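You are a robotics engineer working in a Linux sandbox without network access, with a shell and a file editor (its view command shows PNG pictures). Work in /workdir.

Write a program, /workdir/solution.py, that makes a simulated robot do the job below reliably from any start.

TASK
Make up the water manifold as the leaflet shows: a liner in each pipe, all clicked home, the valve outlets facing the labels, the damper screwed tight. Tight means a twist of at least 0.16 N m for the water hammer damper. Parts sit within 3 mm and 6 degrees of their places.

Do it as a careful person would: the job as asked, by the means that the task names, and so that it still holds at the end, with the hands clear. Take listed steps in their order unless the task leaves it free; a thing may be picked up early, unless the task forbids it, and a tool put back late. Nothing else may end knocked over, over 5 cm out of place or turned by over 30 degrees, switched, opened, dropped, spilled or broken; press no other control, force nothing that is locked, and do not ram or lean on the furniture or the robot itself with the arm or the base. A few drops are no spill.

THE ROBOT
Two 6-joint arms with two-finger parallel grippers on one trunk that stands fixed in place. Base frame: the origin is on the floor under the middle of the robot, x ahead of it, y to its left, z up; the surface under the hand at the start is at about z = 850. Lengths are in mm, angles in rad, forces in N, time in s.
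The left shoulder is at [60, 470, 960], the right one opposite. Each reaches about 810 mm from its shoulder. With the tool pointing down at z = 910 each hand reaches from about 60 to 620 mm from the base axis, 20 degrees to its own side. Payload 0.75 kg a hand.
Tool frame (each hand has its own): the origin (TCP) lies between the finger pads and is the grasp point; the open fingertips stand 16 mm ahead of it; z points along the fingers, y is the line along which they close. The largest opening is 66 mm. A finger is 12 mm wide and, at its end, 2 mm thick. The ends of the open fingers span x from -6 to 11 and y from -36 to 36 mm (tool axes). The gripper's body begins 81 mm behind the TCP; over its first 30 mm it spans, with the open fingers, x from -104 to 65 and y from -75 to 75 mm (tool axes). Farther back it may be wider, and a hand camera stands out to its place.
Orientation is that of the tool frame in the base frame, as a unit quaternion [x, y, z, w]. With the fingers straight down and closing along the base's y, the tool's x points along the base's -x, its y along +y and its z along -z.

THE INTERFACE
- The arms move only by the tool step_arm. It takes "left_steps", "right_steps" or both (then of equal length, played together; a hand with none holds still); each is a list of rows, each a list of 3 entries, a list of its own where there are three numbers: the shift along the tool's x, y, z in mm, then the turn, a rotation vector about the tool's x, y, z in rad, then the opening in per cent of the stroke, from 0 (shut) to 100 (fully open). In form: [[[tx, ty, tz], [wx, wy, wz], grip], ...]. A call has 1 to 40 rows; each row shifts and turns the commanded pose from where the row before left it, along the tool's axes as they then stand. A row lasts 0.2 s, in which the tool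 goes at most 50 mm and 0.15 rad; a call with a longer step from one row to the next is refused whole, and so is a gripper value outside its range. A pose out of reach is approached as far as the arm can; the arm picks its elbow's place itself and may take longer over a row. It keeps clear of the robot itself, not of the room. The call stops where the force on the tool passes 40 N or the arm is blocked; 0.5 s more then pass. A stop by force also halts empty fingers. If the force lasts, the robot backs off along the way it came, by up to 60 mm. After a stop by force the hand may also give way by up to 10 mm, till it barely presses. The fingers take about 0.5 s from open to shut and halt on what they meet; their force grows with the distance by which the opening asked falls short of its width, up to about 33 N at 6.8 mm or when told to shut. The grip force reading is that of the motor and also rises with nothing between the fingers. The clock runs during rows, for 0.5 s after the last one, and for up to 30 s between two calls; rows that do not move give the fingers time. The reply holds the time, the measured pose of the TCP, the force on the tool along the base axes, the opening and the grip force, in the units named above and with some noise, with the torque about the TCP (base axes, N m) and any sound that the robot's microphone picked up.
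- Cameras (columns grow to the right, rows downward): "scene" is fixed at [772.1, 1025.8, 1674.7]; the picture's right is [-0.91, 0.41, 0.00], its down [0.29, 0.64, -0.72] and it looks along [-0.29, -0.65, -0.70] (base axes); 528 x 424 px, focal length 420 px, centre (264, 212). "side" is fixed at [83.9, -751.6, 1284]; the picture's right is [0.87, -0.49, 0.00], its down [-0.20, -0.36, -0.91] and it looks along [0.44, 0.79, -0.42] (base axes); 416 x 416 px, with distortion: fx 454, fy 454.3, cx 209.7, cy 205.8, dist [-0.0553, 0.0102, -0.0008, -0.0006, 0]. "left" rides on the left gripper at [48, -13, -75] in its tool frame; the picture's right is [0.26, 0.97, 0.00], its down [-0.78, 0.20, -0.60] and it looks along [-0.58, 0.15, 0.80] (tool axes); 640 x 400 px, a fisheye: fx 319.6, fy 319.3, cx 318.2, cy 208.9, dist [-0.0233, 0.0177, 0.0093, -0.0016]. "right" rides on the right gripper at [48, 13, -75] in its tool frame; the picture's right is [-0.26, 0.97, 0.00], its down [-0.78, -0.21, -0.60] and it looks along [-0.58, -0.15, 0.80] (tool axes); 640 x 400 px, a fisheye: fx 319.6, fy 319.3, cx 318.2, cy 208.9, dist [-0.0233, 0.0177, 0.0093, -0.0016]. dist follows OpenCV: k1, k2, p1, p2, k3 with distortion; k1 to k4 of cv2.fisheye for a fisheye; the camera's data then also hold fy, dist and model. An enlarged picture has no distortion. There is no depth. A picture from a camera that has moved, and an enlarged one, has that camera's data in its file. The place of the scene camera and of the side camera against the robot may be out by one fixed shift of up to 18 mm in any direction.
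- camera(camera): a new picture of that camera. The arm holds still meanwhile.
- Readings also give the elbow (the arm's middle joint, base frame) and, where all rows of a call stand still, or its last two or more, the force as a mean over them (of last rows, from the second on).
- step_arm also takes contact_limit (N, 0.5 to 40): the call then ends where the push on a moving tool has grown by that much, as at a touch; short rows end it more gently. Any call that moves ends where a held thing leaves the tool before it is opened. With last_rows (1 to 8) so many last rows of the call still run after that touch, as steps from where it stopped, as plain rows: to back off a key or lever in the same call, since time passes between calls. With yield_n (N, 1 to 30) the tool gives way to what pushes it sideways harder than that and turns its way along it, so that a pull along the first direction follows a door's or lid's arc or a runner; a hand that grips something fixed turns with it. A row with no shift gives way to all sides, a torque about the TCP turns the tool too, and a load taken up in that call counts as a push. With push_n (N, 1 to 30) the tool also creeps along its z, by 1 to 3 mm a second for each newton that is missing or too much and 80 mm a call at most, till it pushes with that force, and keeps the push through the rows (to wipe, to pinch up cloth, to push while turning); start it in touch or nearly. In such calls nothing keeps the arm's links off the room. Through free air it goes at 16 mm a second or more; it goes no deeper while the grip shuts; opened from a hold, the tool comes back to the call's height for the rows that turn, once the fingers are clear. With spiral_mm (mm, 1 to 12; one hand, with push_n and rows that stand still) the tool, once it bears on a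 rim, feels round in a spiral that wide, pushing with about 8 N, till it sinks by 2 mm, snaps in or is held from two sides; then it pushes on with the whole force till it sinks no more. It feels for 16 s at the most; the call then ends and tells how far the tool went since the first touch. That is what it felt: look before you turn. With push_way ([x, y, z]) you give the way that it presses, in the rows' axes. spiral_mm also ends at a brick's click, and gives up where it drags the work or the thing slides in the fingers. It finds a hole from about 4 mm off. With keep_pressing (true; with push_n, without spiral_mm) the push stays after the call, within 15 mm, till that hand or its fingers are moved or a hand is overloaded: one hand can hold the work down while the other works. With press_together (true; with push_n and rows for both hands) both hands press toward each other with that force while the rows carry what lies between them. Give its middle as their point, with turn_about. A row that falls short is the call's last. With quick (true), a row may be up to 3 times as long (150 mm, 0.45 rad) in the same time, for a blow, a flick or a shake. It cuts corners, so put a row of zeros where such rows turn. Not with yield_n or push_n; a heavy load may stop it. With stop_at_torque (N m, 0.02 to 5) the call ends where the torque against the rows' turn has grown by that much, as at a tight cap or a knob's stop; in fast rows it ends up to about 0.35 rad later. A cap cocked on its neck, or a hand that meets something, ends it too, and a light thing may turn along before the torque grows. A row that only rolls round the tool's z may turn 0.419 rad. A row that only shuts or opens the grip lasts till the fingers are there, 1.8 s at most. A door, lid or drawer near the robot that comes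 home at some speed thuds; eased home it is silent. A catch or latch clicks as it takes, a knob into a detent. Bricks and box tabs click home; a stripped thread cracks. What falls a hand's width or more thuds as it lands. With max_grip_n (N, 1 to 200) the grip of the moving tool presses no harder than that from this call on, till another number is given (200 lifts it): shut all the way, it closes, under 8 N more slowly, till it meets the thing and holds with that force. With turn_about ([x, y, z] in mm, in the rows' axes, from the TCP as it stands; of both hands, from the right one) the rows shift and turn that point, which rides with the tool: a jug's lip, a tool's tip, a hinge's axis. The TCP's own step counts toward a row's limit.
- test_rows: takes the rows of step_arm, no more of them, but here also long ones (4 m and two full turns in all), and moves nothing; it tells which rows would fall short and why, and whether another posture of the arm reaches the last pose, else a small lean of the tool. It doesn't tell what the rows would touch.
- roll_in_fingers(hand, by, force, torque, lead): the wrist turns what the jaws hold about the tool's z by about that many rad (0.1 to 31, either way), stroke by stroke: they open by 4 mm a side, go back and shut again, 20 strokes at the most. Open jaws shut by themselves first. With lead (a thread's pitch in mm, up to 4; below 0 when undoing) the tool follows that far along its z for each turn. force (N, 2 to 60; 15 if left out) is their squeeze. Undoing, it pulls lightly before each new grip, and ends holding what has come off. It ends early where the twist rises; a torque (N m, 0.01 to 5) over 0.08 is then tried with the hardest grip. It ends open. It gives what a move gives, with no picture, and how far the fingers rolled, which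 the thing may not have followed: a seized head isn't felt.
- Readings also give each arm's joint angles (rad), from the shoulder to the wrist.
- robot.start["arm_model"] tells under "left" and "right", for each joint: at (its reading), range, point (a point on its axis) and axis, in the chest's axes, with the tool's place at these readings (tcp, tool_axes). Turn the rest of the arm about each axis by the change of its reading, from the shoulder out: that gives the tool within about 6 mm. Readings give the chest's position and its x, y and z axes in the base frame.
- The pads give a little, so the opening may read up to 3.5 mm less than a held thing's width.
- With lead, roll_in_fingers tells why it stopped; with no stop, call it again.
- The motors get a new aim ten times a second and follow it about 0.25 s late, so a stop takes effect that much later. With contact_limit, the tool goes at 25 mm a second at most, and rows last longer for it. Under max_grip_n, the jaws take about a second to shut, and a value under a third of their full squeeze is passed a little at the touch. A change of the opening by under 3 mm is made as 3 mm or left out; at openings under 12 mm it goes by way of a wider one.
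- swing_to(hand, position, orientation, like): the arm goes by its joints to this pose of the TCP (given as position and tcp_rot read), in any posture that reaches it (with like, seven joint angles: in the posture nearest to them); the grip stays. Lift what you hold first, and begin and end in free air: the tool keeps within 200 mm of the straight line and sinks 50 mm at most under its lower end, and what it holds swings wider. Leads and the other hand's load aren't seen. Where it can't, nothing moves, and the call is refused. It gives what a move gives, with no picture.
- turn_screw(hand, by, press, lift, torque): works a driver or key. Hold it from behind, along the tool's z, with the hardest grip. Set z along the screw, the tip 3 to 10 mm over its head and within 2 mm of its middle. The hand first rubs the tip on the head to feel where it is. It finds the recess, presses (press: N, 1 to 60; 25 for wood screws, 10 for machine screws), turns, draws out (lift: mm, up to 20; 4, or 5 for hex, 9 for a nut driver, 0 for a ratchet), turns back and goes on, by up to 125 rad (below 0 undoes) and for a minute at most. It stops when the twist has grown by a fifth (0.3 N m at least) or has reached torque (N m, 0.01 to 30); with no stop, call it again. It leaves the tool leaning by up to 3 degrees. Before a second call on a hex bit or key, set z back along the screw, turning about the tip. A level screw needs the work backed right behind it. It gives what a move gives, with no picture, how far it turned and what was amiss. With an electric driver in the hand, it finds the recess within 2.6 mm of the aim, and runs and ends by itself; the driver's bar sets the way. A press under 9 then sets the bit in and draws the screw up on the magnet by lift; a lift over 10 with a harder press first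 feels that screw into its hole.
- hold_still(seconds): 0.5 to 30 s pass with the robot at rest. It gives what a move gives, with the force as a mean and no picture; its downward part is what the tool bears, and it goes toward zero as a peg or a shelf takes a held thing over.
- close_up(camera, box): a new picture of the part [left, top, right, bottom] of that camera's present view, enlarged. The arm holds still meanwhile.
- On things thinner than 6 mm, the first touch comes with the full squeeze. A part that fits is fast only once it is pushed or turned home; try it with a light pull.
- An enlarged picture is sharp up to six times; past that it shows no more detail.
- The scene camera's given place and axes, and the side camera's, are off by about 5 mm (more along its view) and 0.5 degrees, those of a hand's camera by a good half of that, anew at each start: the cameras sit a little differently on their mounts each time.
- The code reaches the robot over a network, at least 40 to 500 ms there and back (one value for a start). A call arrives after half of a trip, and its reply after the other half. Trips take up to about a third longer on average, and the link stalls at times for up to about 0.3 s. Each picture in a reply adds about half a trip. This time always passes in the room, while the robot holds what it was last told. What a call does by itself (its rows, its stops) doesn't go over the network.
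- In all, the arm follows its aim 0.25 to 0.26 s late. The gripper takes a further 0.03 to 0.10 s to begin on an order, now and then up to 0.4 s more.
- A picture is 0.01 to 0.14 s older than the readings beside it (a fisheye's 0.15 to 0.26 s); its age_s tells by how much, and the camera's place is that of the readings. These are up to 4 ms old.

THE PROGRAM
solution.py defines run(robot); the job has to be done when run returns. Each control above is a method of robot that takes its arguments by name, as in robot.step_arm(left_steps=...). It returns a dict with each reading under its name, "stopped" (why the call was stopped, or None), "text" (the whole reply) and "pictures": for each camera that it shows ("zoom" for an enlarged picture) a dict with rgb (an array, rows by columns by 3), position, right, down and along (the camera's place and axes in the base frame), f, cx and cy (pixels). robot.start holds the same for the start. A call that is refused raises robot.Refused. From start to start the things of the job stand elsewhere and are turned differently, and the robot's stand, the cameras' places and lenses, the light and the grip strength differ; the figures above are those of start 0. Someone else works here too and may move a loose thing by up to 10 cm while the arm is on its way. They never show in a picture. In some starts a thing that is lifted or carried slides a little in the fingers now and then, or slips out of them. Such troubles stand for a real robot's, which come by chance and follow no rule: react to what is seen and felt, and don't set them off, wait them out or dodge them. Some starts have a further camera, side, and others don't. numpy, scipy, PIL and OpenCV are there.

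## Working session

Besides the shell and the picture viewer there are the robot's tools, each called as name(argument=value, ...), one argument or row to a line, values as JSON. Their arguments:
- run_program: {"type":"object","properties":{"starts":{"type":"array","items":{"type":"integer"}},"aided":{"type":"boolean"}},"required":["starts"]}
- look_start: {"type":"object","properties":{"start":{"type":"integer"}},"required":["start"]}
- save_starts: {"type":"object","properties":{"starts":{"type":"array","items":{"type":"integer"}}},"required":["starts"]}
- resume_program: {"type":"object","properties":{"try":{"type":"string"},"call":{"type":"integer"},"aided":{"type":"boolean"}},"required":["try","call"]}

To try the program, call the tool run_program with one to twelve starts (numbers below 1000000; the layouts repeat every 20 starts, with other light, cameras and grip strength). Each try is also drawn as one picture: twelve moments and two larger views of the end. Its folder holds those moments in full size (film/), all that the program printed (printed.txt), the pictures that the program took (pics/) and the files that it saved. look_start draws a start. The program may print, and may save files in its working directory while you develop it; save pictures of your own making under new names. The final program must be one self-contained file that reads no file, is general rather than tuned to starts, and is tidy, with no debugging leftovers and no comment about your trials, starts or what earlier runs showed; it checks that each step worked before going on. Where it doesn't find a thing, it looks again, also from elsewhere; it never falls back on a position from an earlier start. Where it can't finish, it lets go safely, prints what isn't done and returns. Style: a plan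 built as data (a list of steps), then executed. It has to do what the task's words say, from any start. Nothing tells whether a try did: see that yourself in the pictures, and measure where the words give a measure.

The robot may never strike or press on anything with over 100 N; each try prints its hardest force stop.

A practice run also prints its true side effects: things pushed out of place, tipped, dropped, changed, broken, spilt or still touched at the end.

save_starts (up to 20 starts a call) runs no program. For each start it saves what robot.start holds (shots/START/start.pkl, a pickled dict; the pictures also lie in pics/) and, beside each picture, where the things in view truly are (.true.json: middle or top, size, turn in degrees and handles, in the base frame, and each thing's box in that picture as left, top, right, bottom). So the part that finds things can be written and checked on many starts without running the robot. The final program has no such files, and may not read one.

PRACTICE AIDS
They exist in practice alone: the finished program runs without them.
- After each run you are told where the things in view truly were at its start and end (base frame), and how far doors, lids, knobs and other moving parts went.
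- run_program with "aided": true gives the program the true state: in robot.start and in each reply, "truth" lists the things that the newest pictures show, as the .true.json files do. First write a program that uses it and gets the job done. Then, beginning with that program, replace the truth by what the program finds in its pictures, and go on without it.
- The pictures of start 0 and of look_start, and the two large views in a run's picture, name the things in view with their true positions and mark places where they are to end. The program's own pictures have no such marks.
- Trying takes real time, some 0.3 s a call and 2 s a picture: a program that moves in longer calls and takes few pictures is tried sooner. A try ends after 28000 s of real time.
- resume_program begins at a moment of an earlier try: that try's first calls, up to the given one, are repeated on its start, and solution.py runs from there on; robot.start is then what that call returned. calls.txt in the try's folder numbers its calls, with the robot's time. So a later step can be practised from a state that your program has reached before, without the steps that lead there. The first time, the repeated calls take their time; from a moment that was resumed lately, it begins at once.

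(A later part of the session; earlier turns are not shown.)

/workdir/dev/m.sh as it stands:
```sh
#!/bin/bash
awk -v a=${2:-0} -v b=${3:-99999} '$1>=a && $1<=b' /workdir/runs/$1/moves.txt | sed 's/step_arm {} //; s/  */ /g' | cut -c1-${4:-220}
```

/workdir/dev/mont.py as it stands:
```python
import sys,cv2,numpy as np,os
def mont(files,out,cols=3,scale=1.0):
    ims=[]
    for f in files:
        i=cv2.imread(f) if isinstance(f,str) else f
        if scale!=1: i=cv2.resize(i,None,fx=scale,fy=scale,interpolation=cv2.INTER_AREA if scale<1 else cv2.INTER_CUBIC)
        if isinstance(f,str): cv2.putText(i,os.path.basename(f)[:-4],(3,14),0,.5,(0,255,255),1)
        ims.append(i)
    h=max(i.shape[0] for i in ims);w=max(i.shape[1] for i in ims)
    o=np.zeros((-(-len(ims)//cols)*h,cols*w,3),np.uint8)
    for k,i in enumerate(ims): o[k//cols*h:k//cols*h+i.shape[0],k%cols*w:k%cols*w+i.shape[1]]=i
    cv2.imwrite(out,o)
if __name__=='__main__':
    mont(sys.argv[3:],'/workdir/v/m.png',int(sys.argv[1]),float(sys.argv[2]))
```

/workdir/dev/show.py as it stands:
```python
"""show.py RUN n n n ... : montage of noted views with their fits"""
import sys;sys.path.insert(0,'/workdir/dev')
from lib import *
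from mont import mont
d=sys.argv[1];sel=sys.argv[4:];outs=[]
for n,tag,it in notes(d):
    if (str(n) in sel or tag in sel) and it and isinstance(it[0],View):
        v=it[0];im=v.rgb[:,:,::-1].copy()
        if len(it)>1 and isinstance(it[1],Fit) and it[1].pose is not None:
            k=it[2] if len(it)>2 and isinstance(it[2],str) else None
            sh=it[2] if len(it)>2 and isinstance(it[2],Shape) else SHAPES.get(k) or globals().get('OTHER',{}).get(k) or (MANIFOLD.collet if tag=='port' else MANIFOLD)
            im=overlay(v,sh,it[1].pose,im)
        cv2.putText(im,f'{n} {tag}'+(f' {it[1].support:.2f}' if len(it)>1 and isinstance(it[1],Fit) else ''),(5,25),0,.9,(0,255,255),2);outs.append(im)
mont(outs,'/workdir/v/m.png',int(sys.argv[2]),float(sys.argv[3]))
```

```bash
cd /workdir; cat src/d_bench.py | head -0; sed -n '/^class Manifold/,/^class Leaflet/p' src/c_shapes.py; cat dev/lib.py; cat dev/t_one.py
```

```text
class Manifold:
    """The labels and port mouths. The origin is on the bench under the middle port, the labels lie toward -x."""

    HANDHOLD = vec(0, -30, 52)      # the tool's place for a grip on the tube between two ports
    middle, spins = vec(-20, 0, 45), [0.0]
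    blocks = board, body = Block((-56, -165, 0), (40, 165, 19)), Block((-18, -158, 0), (18, 158, 76))

    def __init__(self):
        rows = []
        for name, index in PORTS.items():
            for across, along, count in ((X, Y, 24), (-X, Y, 24), (Y, X, 8), (-Y, X, 8)):
                start = LABEL_AT + Y * index * PORT_PITCH + (across - along) * LABEL_HALF
                rows.append(line_rows(start, 2 * along * LABEL_HALF, across, cue(LABEL_COLOURS[name], "wood"), count))
        self.labels = np.vstack(rows)
        collet = [(60, 12.5, "brass"), (72, 12.5, "brass"), (72, 11.55, "white"), (75, 11.55, "white"),
                  (75, 9.2, "white"), (73.8, 7.65, "white"), (72, 7.65, "bore"), (60, 7.65, None)]
        self.collet = Shape(Turned(collet, rough=[0]), behind=None, pitch=1.8)
        boss = [(60, 13.5, "brass"), (73.3, 13.5, "brass"), (74, 12.9, "brass"), (74, 9.2, "brass"), (72.5, 7.65, "bore"),
                (60, 7.65, None)]
        self.boss = Shape(Turned(boss, rough=[0], creases=[1, 2, 3]), behind=None, pitch=1.8)

    def edges(self, eye):
        parts = [np.split(self.labels, 4, axis=1)]
        for index in (2, 1, 0, -1):
            points, *rest = self.collet.edges(eye - Y * index * PORT_PITCH)
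            parts.append([points + Y * index * PORT_PITCH, *rest])
        return [np.concatenate(part) for part in zip(*parts)]


class Rack:
    """The two steps with holes in which the pipes come. The origin is on the bench, amid the pipes' holes."""

    HOLES = np.array([(0, y, 0) for y in (-66, -22, 22, 66)])
    FLOOR = 6.0     # what stands in a hole stands this much higher than the bench
    middle = vec(28, 0, 20)
    blocks = pipe_step, liner_step = Block((-19, -88, 0), (28, 88, 27)), Block((28, -88, 0), (75, 88, 18))

    def __init__(self):
        rows, ring = [], circle(np.zeros(3), 1, 16)
        for step, holes, radius in zip(self.blocks, (self.HOLES, self.HOLES + 56 * X), (8.2, 5.7)):
            size = step.high - step.low
            for start, line, outward in ((step.high, -X * size, Y), (step.high, -Y * size, X), (step.high - Y * size, -X * size, -Y)):
                rows.append(line_rows(start, line, outward, np.zeros(3), int(norm(line) / 3)))
            rows += [np.c_[hole + Z * size + radius * ring, cross(Z, ring), ring, np.tile(cue("dark", None), (16, 1))]
                     for hole in holes]
        self.rows = np.vstack(rows)

    def edges(self, eye):
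        return np.split(self.rows, 4, axis=1)


class Leaflet:
"""loads the sources as one module; note() is the development log"""
import glob as _g, pickle as _p, os as _o, time as _t
for _f in sorted(_g.glob('/workdir/src/*.py')):
    exec(compile(open(_f).read(),_f,'exec'),globals())
np.set_printoptions(linewidth=200,suppress=True,precision=2)
_N=[0]
def pack(v):
    d={k:x for k,x in v.__dict__.items() if k not in('blurred','arm','rgb','screens')}
    d['jpg']=cv2.imencode('.jpg',v.rgb[:,:,::-1],[cv2.IMWRITE_JPEG_QUALITY,96])[1];d['side']=v.arm.side if hasattr(v,'arm') else None;d['wood']=getattr(getattr(v,'arm',None),'wood',None)
    return d
class _A: pass
def unpack(d):
    v=View.__new__(View);v.__dict__.update(d);v.rgb=np.ascontiguousarray(cv2.imdecode(d['jpg'],1)[:,:,::-1]);v.blurred={};v.screens=[];v.arm=_A();v.arm.side=d['side'];v.arm.wood=d['wood'];return v
def note(tag,*items):
    _N[0]+=1;out=[];txt=[]
    for i in items:
        if isinstance(i,View): out.append(pack(i));txt.append('view')
        elif isinstance(i,Shape): out.append(i);txt.append('')
        elif isinstance(i,Fit): out.append(i.__dict__);txt.append(f'fit {i.support:.2f}/{i.count:.0f}')
        else: out.append(i);txt.append(str(i) if not isinstance(i,float) else f'{i:.2f}')
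    with open('notes.pkl','ab') as f: _p.dump((_N[0],tag,out),f)
    with open('notes.txt','a') as f: print(_N[0],tag,*[t[:300].replace('\n',' ') for t in txt],file=f)
def notes(d,*tags):
    out=[]
    with open(d+'/notes.pkl','rb') as f:
        while True:
            try: n,tag,items=_p.load(f)
            except EOFError: return out
            if not tags or tag in tags:
                out.append((n,tag,[unpack(i) if isinstance(i,dict) and 'jpg' in i else Fit(**i) if isinstance(i,dict) and 'support' in i else i for i in items]))
def tw(M): return to_twist(M)*[57.3,57.3,57.3,1,1,1]
def overlay(v,shape,pose,im=None,col=(255,0,255)):
    im=np.ascontiguousarray(v.rgb[:,:,::-1]).copy() if im is None else im
    for u in Outline(v,shape,pose).pixels:
        cv2.circle(im,(int(round(u[0]*16)),int(round(u[1]*16))),14,col,-1,cv2.LINE_AA,4)
    return im

_call=Arm.call
CALLS=[0]
def _counted(self,control,**a):
    r=_call(self,control,**a);CALLS[0]+=1
    if control not in('camera','close_up','test_rows'):
        t=r['text'];extra=[l for l in t.split('\n') if not l.startswith(('left_','right_','chest','clock','left joints','right joints','stops so far'))]
        with open('moves.txt','a') as f: print(CALLS[0],self.side,control,{k:v for k,v in a.items() if not k.endswith('steps')},len(a.get(self.side+'_steps',[])),'t',r.get('clock'),self.pose[:3,3],'F',r.get(self.side+'_contact_force'),'op',r.get(self.side+'_opening'),r.get(self.side+'_grasp_force'),'STOP '+str(r['stopped']) if r['stopped'] else '',' | '.join(extra)[:400],file=f)
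    return r
Arm.call=_counted
def checkpoint(w,name):
    rb=w.left.robot
    for a in w.arms: a.robot=None
    _p.dump((CALLS[0],w),open(f'cp_{name}.pkl','wb'))
    for a in w.arms: a.robot=rb
    return f'cp {name} call {CALLS[0]}'
def restore(robot,path):
    CALLS[0],w=_p.load(open(path,'rb'))
    for a in w.arms: a.robot=robot
    if robot is not None: w.left.readings.update({k:v for k,v in robot.start.items() if k not in('pictures',)})
    return w
def resume(robot,d,n,upto=99):
    shop=restore(robot,f'/workdir/runs/{d}/cp_{n}.pkl')
    try:
        P=PLAN+LAST_CHECK
        for i in range(n,min(upto,len(P))):
            note("STEP",str(P[i]),shop.left.readings["clock"],checkpoint(shop,i));attempt(P[i],lambda:carry_out(shop,P[i]),12)
    except (Trouble,Lost) as t: print('stopped',t)
    stand_down(shop)
"""t_one.py RUN kind x y [from to]: sightings near a spot in the noted tiles"""
import sys;sys.path.insert(0,'/workdir/dev')
from lib import *
from mont import mont
d='runs/'+sys.argv[1];kind=sys.argv[2];xy=vec(float(sys.argv[3]),float(sys.argv[4]));a,b=(int(x) for x in (sys.argv[5:7] or (0,9999)))
shop=restore(None,d+'/cp_0.pkl');ims=[]
for n,tag,it in notes(d,'tile'):
    v=it[0]
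    if a<=n<=b and v.shows(v.project(np.r_[xy,860]),30):
        v.arm=shop.left if v.arm.side=='left' else shop.right
        v.screens=shop.screens(but=[RACK.liner_step])
        scale=v.scale_at(v.on_level(v.size/2,shop.level));maps=likeness_maps(v,scale)
        c=[s for s in colour_matches(v,maps,scale,kind,shop.level) if norm(s.middle[:2]-xy)<25]
        print(n,v.arm.side,'colour',[(round(s.colour,2),round(angle(s.pose[:3,2],Z)/DEG)) for s in c])
        ss=[s for s in sight_parts(v,[kind],shop.level) if norm(s.middle[:2]-xy)<25]
        print('   ',[(round(s.colour,2),round(s.support,2),round(angle(s.pose[:3,2],Z)/DEG)) for s in ss])
        p=v.project(np.r_[xy,860]).astype(int);r=int(45*scale)
        im=np.pad(v.rgb[:,:,::-1],((r,r),(r,r),(0,0)))[p[1]:p[1]+2*r,p[0]:p[0]+2*r]
        m=np.pad(maps[LOOKS.index(SHAPES[kind].colour)],r)[p[1]:p[1]+2*r,p[0]:p[0]+2*r]
        ims+=[cv2.resize(im,(200,200)),cv2.resize(np.dstack([m*255]*3).astype(np.uint8),(200,200))]
mont(ims[:16],'/workdir/v/m.png',4,1)
```

```bash
cd /workdir; cp -r src src_030; grep -h " inspect " runs/029_*/notes.txt runs/030_*/notes.txt | awk '{split($5,a,"/"); printf "%s %s %s\n", a[1], $6, $7}' | sort -n | awk '$1<0.72' | awk '{printf "%s %s %s; ", $1,$2,($3 ~ /^\[/ ? "" : $3)}'; echo; grep -h " inspect " runs/029_*/notes.txt runs/030_*/notes.txt | wc -l; grep -n "STEP\|TROUBLE" runs/030_start17/notes.txt | cut -c1-150; grep -n "class Block" -A22 src/c_shapes.py; grep -n "def sees" -B2 -A14 src/b_view.py; grep -n "def tones" -A12 src/b_view.py
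```

```text
0.04 valve ; 0.04 valve ; 0.04 yellow wheel; 0.07 pipe stub; 0.11 green wheel; 0.15 blue wheel; 0.15 liner ; 0.18 pipe stub; 0.21 liner ; 0.42 liner ; 0.44 liner ; 0.45 liner ; 0.45 liner ; 0.47 yellow wheel; 0.48 liner ; 0.49 liner ; 0.49 liner ; 0.49 long pipe; 0.51 liner ; 0.54 yellow wheel; 0.55 liner ; 0.58 liner ; 0.60 long pipe; 0.60 long pipe; 0.60 short pipe; 0.61 long pipe; 0.62 long pipe; 0.63 long pipe; 0.63 short pipe; 0.63 short pipe; 0.64 long pipe; 0.64 short pipe; 0.65 liner ; 0.65 short pipe; 0.65 short pipe; 0.65 short pipe; 0.66 short pipe; 0.66 short pipe; 0.67 damper ; 0.67 damper ; 0.67 long pipe; 0.67 short pipe; 0.68 short pipe; 0.68 short pipe; 0.68 short pipe; 0.69 long pipe; 0.70 short pipe; 0.70 short pipe; 0.70 short pipe; 0.70 short pipe; 0.71 damper ; 0.71 damper ; 0.71 liner ; 0.71 long pipe; 0.71 long pipe; 0.71 short pipe; 
745
50:50 STEP damper on the damper port 193.00 cp 0 call 99
134:134 STEP long pipe on the washer port 461.50 cp 1 call 280
160:160 STEP short pipe on the sink port 515.60 cp 2 call 324
205:205 STEP short pipe on the dishes port 591.90 cp 3 call 389
249:249 STEP pipe stub on the spare port 663.70 cp 4 call 446
291:291 STEP liner on the sink port 801.00 cp 5 call 537
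316:316 STEP liner on the washer port 866.80 cp 6 call 591
339:339 STEP liner on the dishes port 916.70 cp 7 call 630
367:367 STEP liner on the spare port 965.90 cp 8 call 668
393:393 STEP stop end on the spare port 1019.50 cp 9 call 709
432:432 STEP valve on the sink port 1106.90 cp 10 call 770
437:437 TROUBLE valve on the sink port Trouble('the right hand was stopped on its way') 
474:474 STEP valve on the dishes port 1223.00 cp 11 call 848
527:527 STEP valve on the washer port 1372.10 cp 12 call 945
565:565 STEP blue wheel on the sink port 1473.30 cp 13 call 1020
620:620 STEP yellow wheel on the dishes port 1592.90 cp 14 call 1109
675:675 STEP green wheel on the washer port 1707.70 cp 15 call 1197
727:727 STEP damper on the damper port 1816.30 cp 16 call 1277
730:730 STEP green wheel on the washer port 1820.20 cp 17 call 1280
733:733 STEP blue wheel on the sink port 1824.10 cp 18 call 1283
736:736 STEP yellow wheel on the dishes port 1828.20 cp 19 call 1286
739:739 STEP stop end on the spare port 1832.50 cp 20 call 1289
163:class Block:
164-    """A box that hides what is in it or behind it."""
165-
166-    def __init__(self, low, high):
167-        self.low, self.high = vec(*low), vec(*high)
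168-        self.planes = np.c_[np.r_[np.eye(3), -np.eye(3)], np.r_[self.high, -self.low]]
169-
170-    def hides(self, points, eye):
171-        return crosses(self.planes, eye, points)
172-
173-
174-def crosses(planes, eye, points):
175-    """Whether the line from the eye to each point passes through the convex solid n . p <= d."""
176-    rate = (points - eye) @ planes[:, :3].T
177-    t = (planes[:, 3] - planes[:, :3] @ eye) / np.where(np.abs(rate) < 1e-9, 1e-9, rate)
178-    return np.where(rate < 0, t, 0).max(1, initial=0) < np.where(rate >= 0, t, 1).min(1, initial=1)
179-
180-
181-class Shape:
182-    """Solids in one frame: the origin is the middle of the foot, z points to the top."""
183-
184-    def __init__(self, *solids, behind="wood", pitch=1.3):
185-        self.solids, self.behind, self.pitch = solids, behind, pitch
62-        return np.all((pixels >= margin) & (pixels <= self.size - 1 - margin), axis=-1)
63-
64:    def sees(self, points):
65-        """Which points are in the picture and not behind the hand's own fingers."""
66-        seen = self.shows(self.project(points), 3)
67-        if self.hand is not None:
68-            back = inverse(self.hand[0])
69-            seen &= ~behind_fingers(carry(back, self.eye), carry(back, points), self.hand[1])
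70-        for shape, pose in self.screens:
71-            seen &= ~shape.hides(carry(inverse(pose), points), carry(inverse(pose), self.eye))
72-        return seen
73-
74-    def past_fingers(self):
75-        """Which pixels look past the hand's own fingers."""
76-        pixels = np.stack(np.meshgrid(*(np.arange(2, size, 4) for size in self.size)), -1)
77-        back = inverse(self.hand[0])
78-        points = carry(back, self.eye + 200 * self.rays(pixels.reshape(-1, 2)))
28:    def tones(self, step):
29-        """Log brightness and two log colour ratios, smoothed for reading every step pixels."""
30-        logs = np.log(cv2.GaussianBlur(self.rgb.astype(np.float32), (0, 0), 0.7 * step) + 25)
31-        return cv2.transform(logs, np.array([(1 / 3, 1 / 3, 1 / 3), (2.5, -2.5, 0), (1.25, 1.25, -2.5)]))
32-
33-    def bend(self, theta):
34-        k, square = self.fisheye, theta ** 2
35-        return 1 + square * (k[0] + square * (k[1] + square * (k[2] + square * k[3])))
36-
37-    def project(self, points):
38-        local = (np.asarray(points, float) - self.eye) @ self.pose[:3, :3]
39-        if self.fisheye is None:
40-            scale = 1 / np.maximum(local[..., 2], 1e-3)
```

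```bash
cd /workdir; grep " inspect " runs/029_*/notes.txt runs/030_*/notes.txt | awk '{split($5,a,"/"); if (a[1]>0.4 && a[1]<0.72 && $6=="liner") print}' | cut -c1-160; sed -n 432,474p runs/030_start17/notes.txt | cut -c1-170
```

```text
runs/029_start7/notes.txt:342 inspect view fit 0.65/150 liner [ 2.4  -1.   -0.11  0.93  0.02  0.81] [0.65, 0.52]
runs/030_start32/notes.txt:474 inspect view fit 0.51/149 liner [-7.34  1.87  0.2  -0.15 -1.09  0.8 ] [0.51, 0.44]
runs/030_start32/notes.txt:475 inspect view fit 0.55/148 liner [-0.42  4.71 -0.   -1.61 -1.24 -1.27] [0.55, 0.5]
runs/030_start32/notes.txt:511 inspect view fit 0.58/100 liner [-1.02 -0.76 -0.03 -2.74  2.76  0.52] [0.58, 0.32]
runs/030_start32/notes.txt:512 inspect view fit 0.49/97 liner [-1.12 -0.9  -0.02  0.08 -0.55 -1.46] [0.49, 0.27]
runs/030_start32/notes.txt:554 inspect view fit 0.48/103 liner [178.56   0.11  -0.48  -0.38   8.36  31.52] [0.31, 0.48]
runs/030_start32/notes.txt:584 inspect view fit 0.49/111 liner [-3.57 -1.51 -0.07  0.19  6.2   6.75] [0.49, 0.47]
runs/030_start32/notes.txt:622 inspect view fit 0.42/147 liner [ 0.54  1.88  0.02 -0.24  0.26 -0.33] [0.42, 0.44]
runs/030_start32/notes.txt:661 inspect view fit 0.45/103 liner [ 1.67  0.87  0.01 -0.32  2.75  1.58] [0.45, 0.31]
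runs/030_start32/notes.txt:662 inspect view fit 0.44/102 liner [-0.43 -0.24 -0.01 -0.12 -0.35  0.2 ] [0.44, 0.26]
runs/030_start32/notes.txt:705 inspect view fit 0.45/102 liner [179.17   0.06  -0.03   0.09   0.26  14.56] [0.29, 0.45]
runs/030_start34/notes.txt:426 inspect view fit 0.71/141 liner [-179.38    0.04    0.57    2.48   -0.74   26.47] [0.8, 0.71]
432 STEP valve on the sink port 1106.90 cp 10 call 770
433 hold valve [ 326.2  -145.94  864.29] right side 180 -8 0 11 41.00 3.55
434 inspect view fit 0.90/188 valve [-0.99 -0.1  -0.59  0.49 -1.82 -0.11] [0.9]
435 inspect view fit 0.91/188 valve [-0.05 -0.07  0.39  0.18  0.17  0.25] [0.91]
436 take valve 23.90 33.40 [0.3, -0.4, 0.6]
437 TROUBLE valve on the sink port Trouble('the right hand was stopped on its way') 
438 hold valve [ 447.25 -189.02  864.29] right side 180 0 0 11 41.00 3.54
439 inspect view fit 0.87/174 valve [ 0.43  0.05 -1.88  0.08 -0.72 -0.07] [0.87]
440 inspect view fit 0.87/187 valve [-0.06  0.02  0.62 -0.1  -0.28  0.06] [0.87]
441 take valve 23.90 33.70 [-2.7, -1.6, 3.0]
442 seat view fit 0.87/167 valve [-73.3   67.15 -73.06  -9.71   0.35   8.42] [ 0.46 -1.32  0.23] [ 1.    0.02 -0.01]
443 meeting top 4 457 [[  -0.37    0.78   -0.51]  [ 332.3   -71.95 1022.33]]
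444 seat view fit 0.80/167 valve [-73.72  66.76 -71.59  -9.25  -0.97   8.65] [0.87 0.37 0.28] [1.   0.02 0.02]
445 taker view fit 0.79/206 valve [-1.56 -0.05 -1.32 -0.54 -0.02  0.86]
446 taker view fit 0.82/204 valve [-0.05  0.31 -0.17 -0.24  0.29  0.2 ]
447 take valve 23.60 33.00 [-1.2, 1.4, 0.8]
448 seat view fit 0.78/170 valve [-179.83    1.04    0.01    0.58    0.05   44.7 ] [ 0.41 -0.38 -0.29] [-0.01  0.01 -1.  ]
449 yaw 0.00 1.21 0.96 [ -0.16  24.34 -24.67]
450 seat view fit 0.83/169 valve [-179.23    0.84    0.59    0.99   -0.34   44.41] [ 0.41 -0.32 -0.03] [-0.01  0.01 -1.  ]
451 target view fit 0.94/107  [-0.09  0.16  0.    0.79 -0.55  1.16]
452 lower [-1.32  2.17 15.78] [-2.5, 1.8, -1.0] [-0.14  0.61 -0.26]
453 lower [-0.51  1.12 14.1 ] [-3.8, 2.9, -1.5] [-0.15  0.49 -0.25]
454 lower [ 0.37 -0.49 12.41] [-2.7, 2.2, -0.4] [-0.24  0.61 -0.25]
455 lower [ 1.35 -1.17  9.9 ] [2.3, 0.0, 2.5] [-0.33  0.84 -0.23]
456 lower [ 0.38 -1.    7.7 ] [2.3, -0.3, 2.9] [-0.25  0.61 -0.22]
457 lower [ 0.66 -1.1   5.9 ] [1.1, -0.9, 2.4] [-0.35  0.73 -0.21]
458 lower [-0.01 -1.04  5.13] [0.7, -1.6, 1.8] [-0.62  0.42 -0.21]
459 lower [-0.57 -0.04  3.02] [-0.1, -1.0, 2.9] [-0.52  0.18 -0.21]
460 lower [-0.55  0.26  0.31] [0.5, -1.0, 3.3] [-0.52  0.19 -0.2 ]
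461 lower [-0.66  0.16 -0.49] [-1.9, 1.1, -0.4] [-0.54  0.06 -0.19]
462 lower [-0.66  0.16 -0.59] [-2.1, 0.6, 0.7] [-0.54  0.06 -0.19]
463 lower [ 0.87  0.03 -1.98] [-0.3, -0.5, 2.6] [-0.53  0.19 -0.18]
464 lower [-0.03 -0.04 -4.68] [0.8, -0.7, 3.0] [-0.54  0.08 -0.18]
465 press [  0.15  -0.38 -16.81] [-0.6, 0.4, 11.0] 0 [-0.18  0.13  0.1 ]
466 press [ -0.2   -0.09 -17.93] [-1.3, 0.8, 12.6] 0 [ 0.02 -0.12  0.1 ]
467 press [ -0.19   0.1  -19.64] [4.7, -3.1, 16.0] 0 [ 0.11 -0.25  0.11]
468 press [ -0.23   0.03 -22.63] [5.8, -4.3, 21.1] 1 [ 0.07 -0.58 -0.  ]
469 ease [ -0.06  -0.21 -22.64] [4.4, -3.1, 14.9] 1 [ 0.21 -0.49  0.11]
470 ease [  0.01  -0.27 -22.63] [4.8, -3.2, 4.8] 1 [ 0.24 -0.26  0.  ]
471 ease [  0.38  -0.61 -22.66] [5.1, -4.5, 1.5] 1 [0.16 0.08 0.  ]
472 base view fit 0.86/345 [ 0.22  0.09 -0.02 -0.31  0.68 -0.24]
473 fitted view fit 0.80/205  valve [-0.27  0.31  6.42  0.35 -0.38  0.42] [0.8, 0.8, 0.36, 0.34] True
474 STEP valve on the dishes port 1223.00 cp 11 call 848
```

```bash
cd /workdir; dev/m.sh 030_start17 776 786 330; python3 dev/show.py runs/030_start17 2 1.0 448 450 473 503; grep " seat .* valve" runs/030_*/notes.txt | awk '{split($5,a,"/"); print a[1]}' | sort | tr '\n' ' '
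```

```text
776 right 1 t 1122.0 [ 324.04 -129.84 891.98] F [0.7, 1.6, -0.6] op 39.9 0.0 head pan, tilt: [-0.04, 0.951]
777 right 1 t 1123.0 [ 324.84 -130.14 892.16] F [2.9, 3.8, -0.6] op 39.9 0.0 head pan, tilt: [-0.04, 0.951]
778 right 1 t 1123.9 [ 325.95 -130.9 892.13] F [2.1, 2.2, -3.5] op 39.9 0.0 head pan, tilt: [-0.04, 0.951]
779 right 1 t 1124.8 [ 326.12 -130.84 893.83] F [0.0, 0.3, -3.0] op 39.9 0.1 head pan, tilt: [-0.04, 0.951]
780 right 1 t 1125.8 [ 325.62 -129.65 894.09] F [2.5, 2.0, -3.3] op 39.9 0.0 head pan, tilt: [-0.04, 0.951]
782 right step_arm {'contact_limit': np.float64(13.0)} 5 t 1128.7 [ 328.32 -122.04 883.18] F [0.6, -0.5, 2.2] op 39.9 0.0 head pan, tilt: [-0.04, 0.951]
783 right 1 t 1129.6 [ 325.83 -123.18 874.61] F [0.8, 0.4, 2.2] op 39.9 0.0 head pan, tilt: [-0.04, 0.951]
784 right 1 t 1130.7 [ 324.53 -125.37 870.66] F [-0.3, -1.4, 1.8] op 39.9 0.0 head pan, tilt: [-0.04, 0.951]
785 right 1 t 1131.6 [ 321.97 -128.2 868.73] F [-3.3, -3.3, 0.6] op 39.9 0.1 head pan, tilt: [-0.04, 0.951]
786 right 1 t 1132.6 [ 325.04 -127.25 868.66] F [-0.4, 0.4, 0.6] op 39.9 0.1 head pan, tilt: [-0.04, 0.951]
0.76 0.76 0.76 0.77 0.77 0.77 0.77 0.78 0.78 0.78 0.78 0.78 0.78 0.78 0.78 0.78 0.79 0.79 0.79 0.79 0.79 0.79 0.79 0.79 0.79 0.79 0.79 0.79 0.80 0.80 0.80 0.80 0.80 0.80 0.80 0.80 0.80 0.80 0.80 0.80 0.80 0.80 0.80 0.81 0.81 0.81 0.81 0.81 0.81 0.81 0.81 0.81 0.81 0.81 0.82 0.82 0.82 0.82 0.82 0.82 0.82 0.82 0.82 0.82 0.83 0.83 0.83 0.83 0.83 0.84 0.84 0.84 0.84 0.84 0.84 0.84 0.84 0.84 0.85 0.85 0.86 0.86 0.86 0.87 0.87 0.87 0.87 0.87 0.87 0.88 0.88 0.88 0.88 0.88 0.88 0.88 0.89 0.89 0.89 0.89 0.89 0.90 0.90 0.90 0.90 0.91 0.91 0.91 0.91 0.91 0.92 0.92 0.92 0.92 0.93 0.93 0.93 0.93 0.96 
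```

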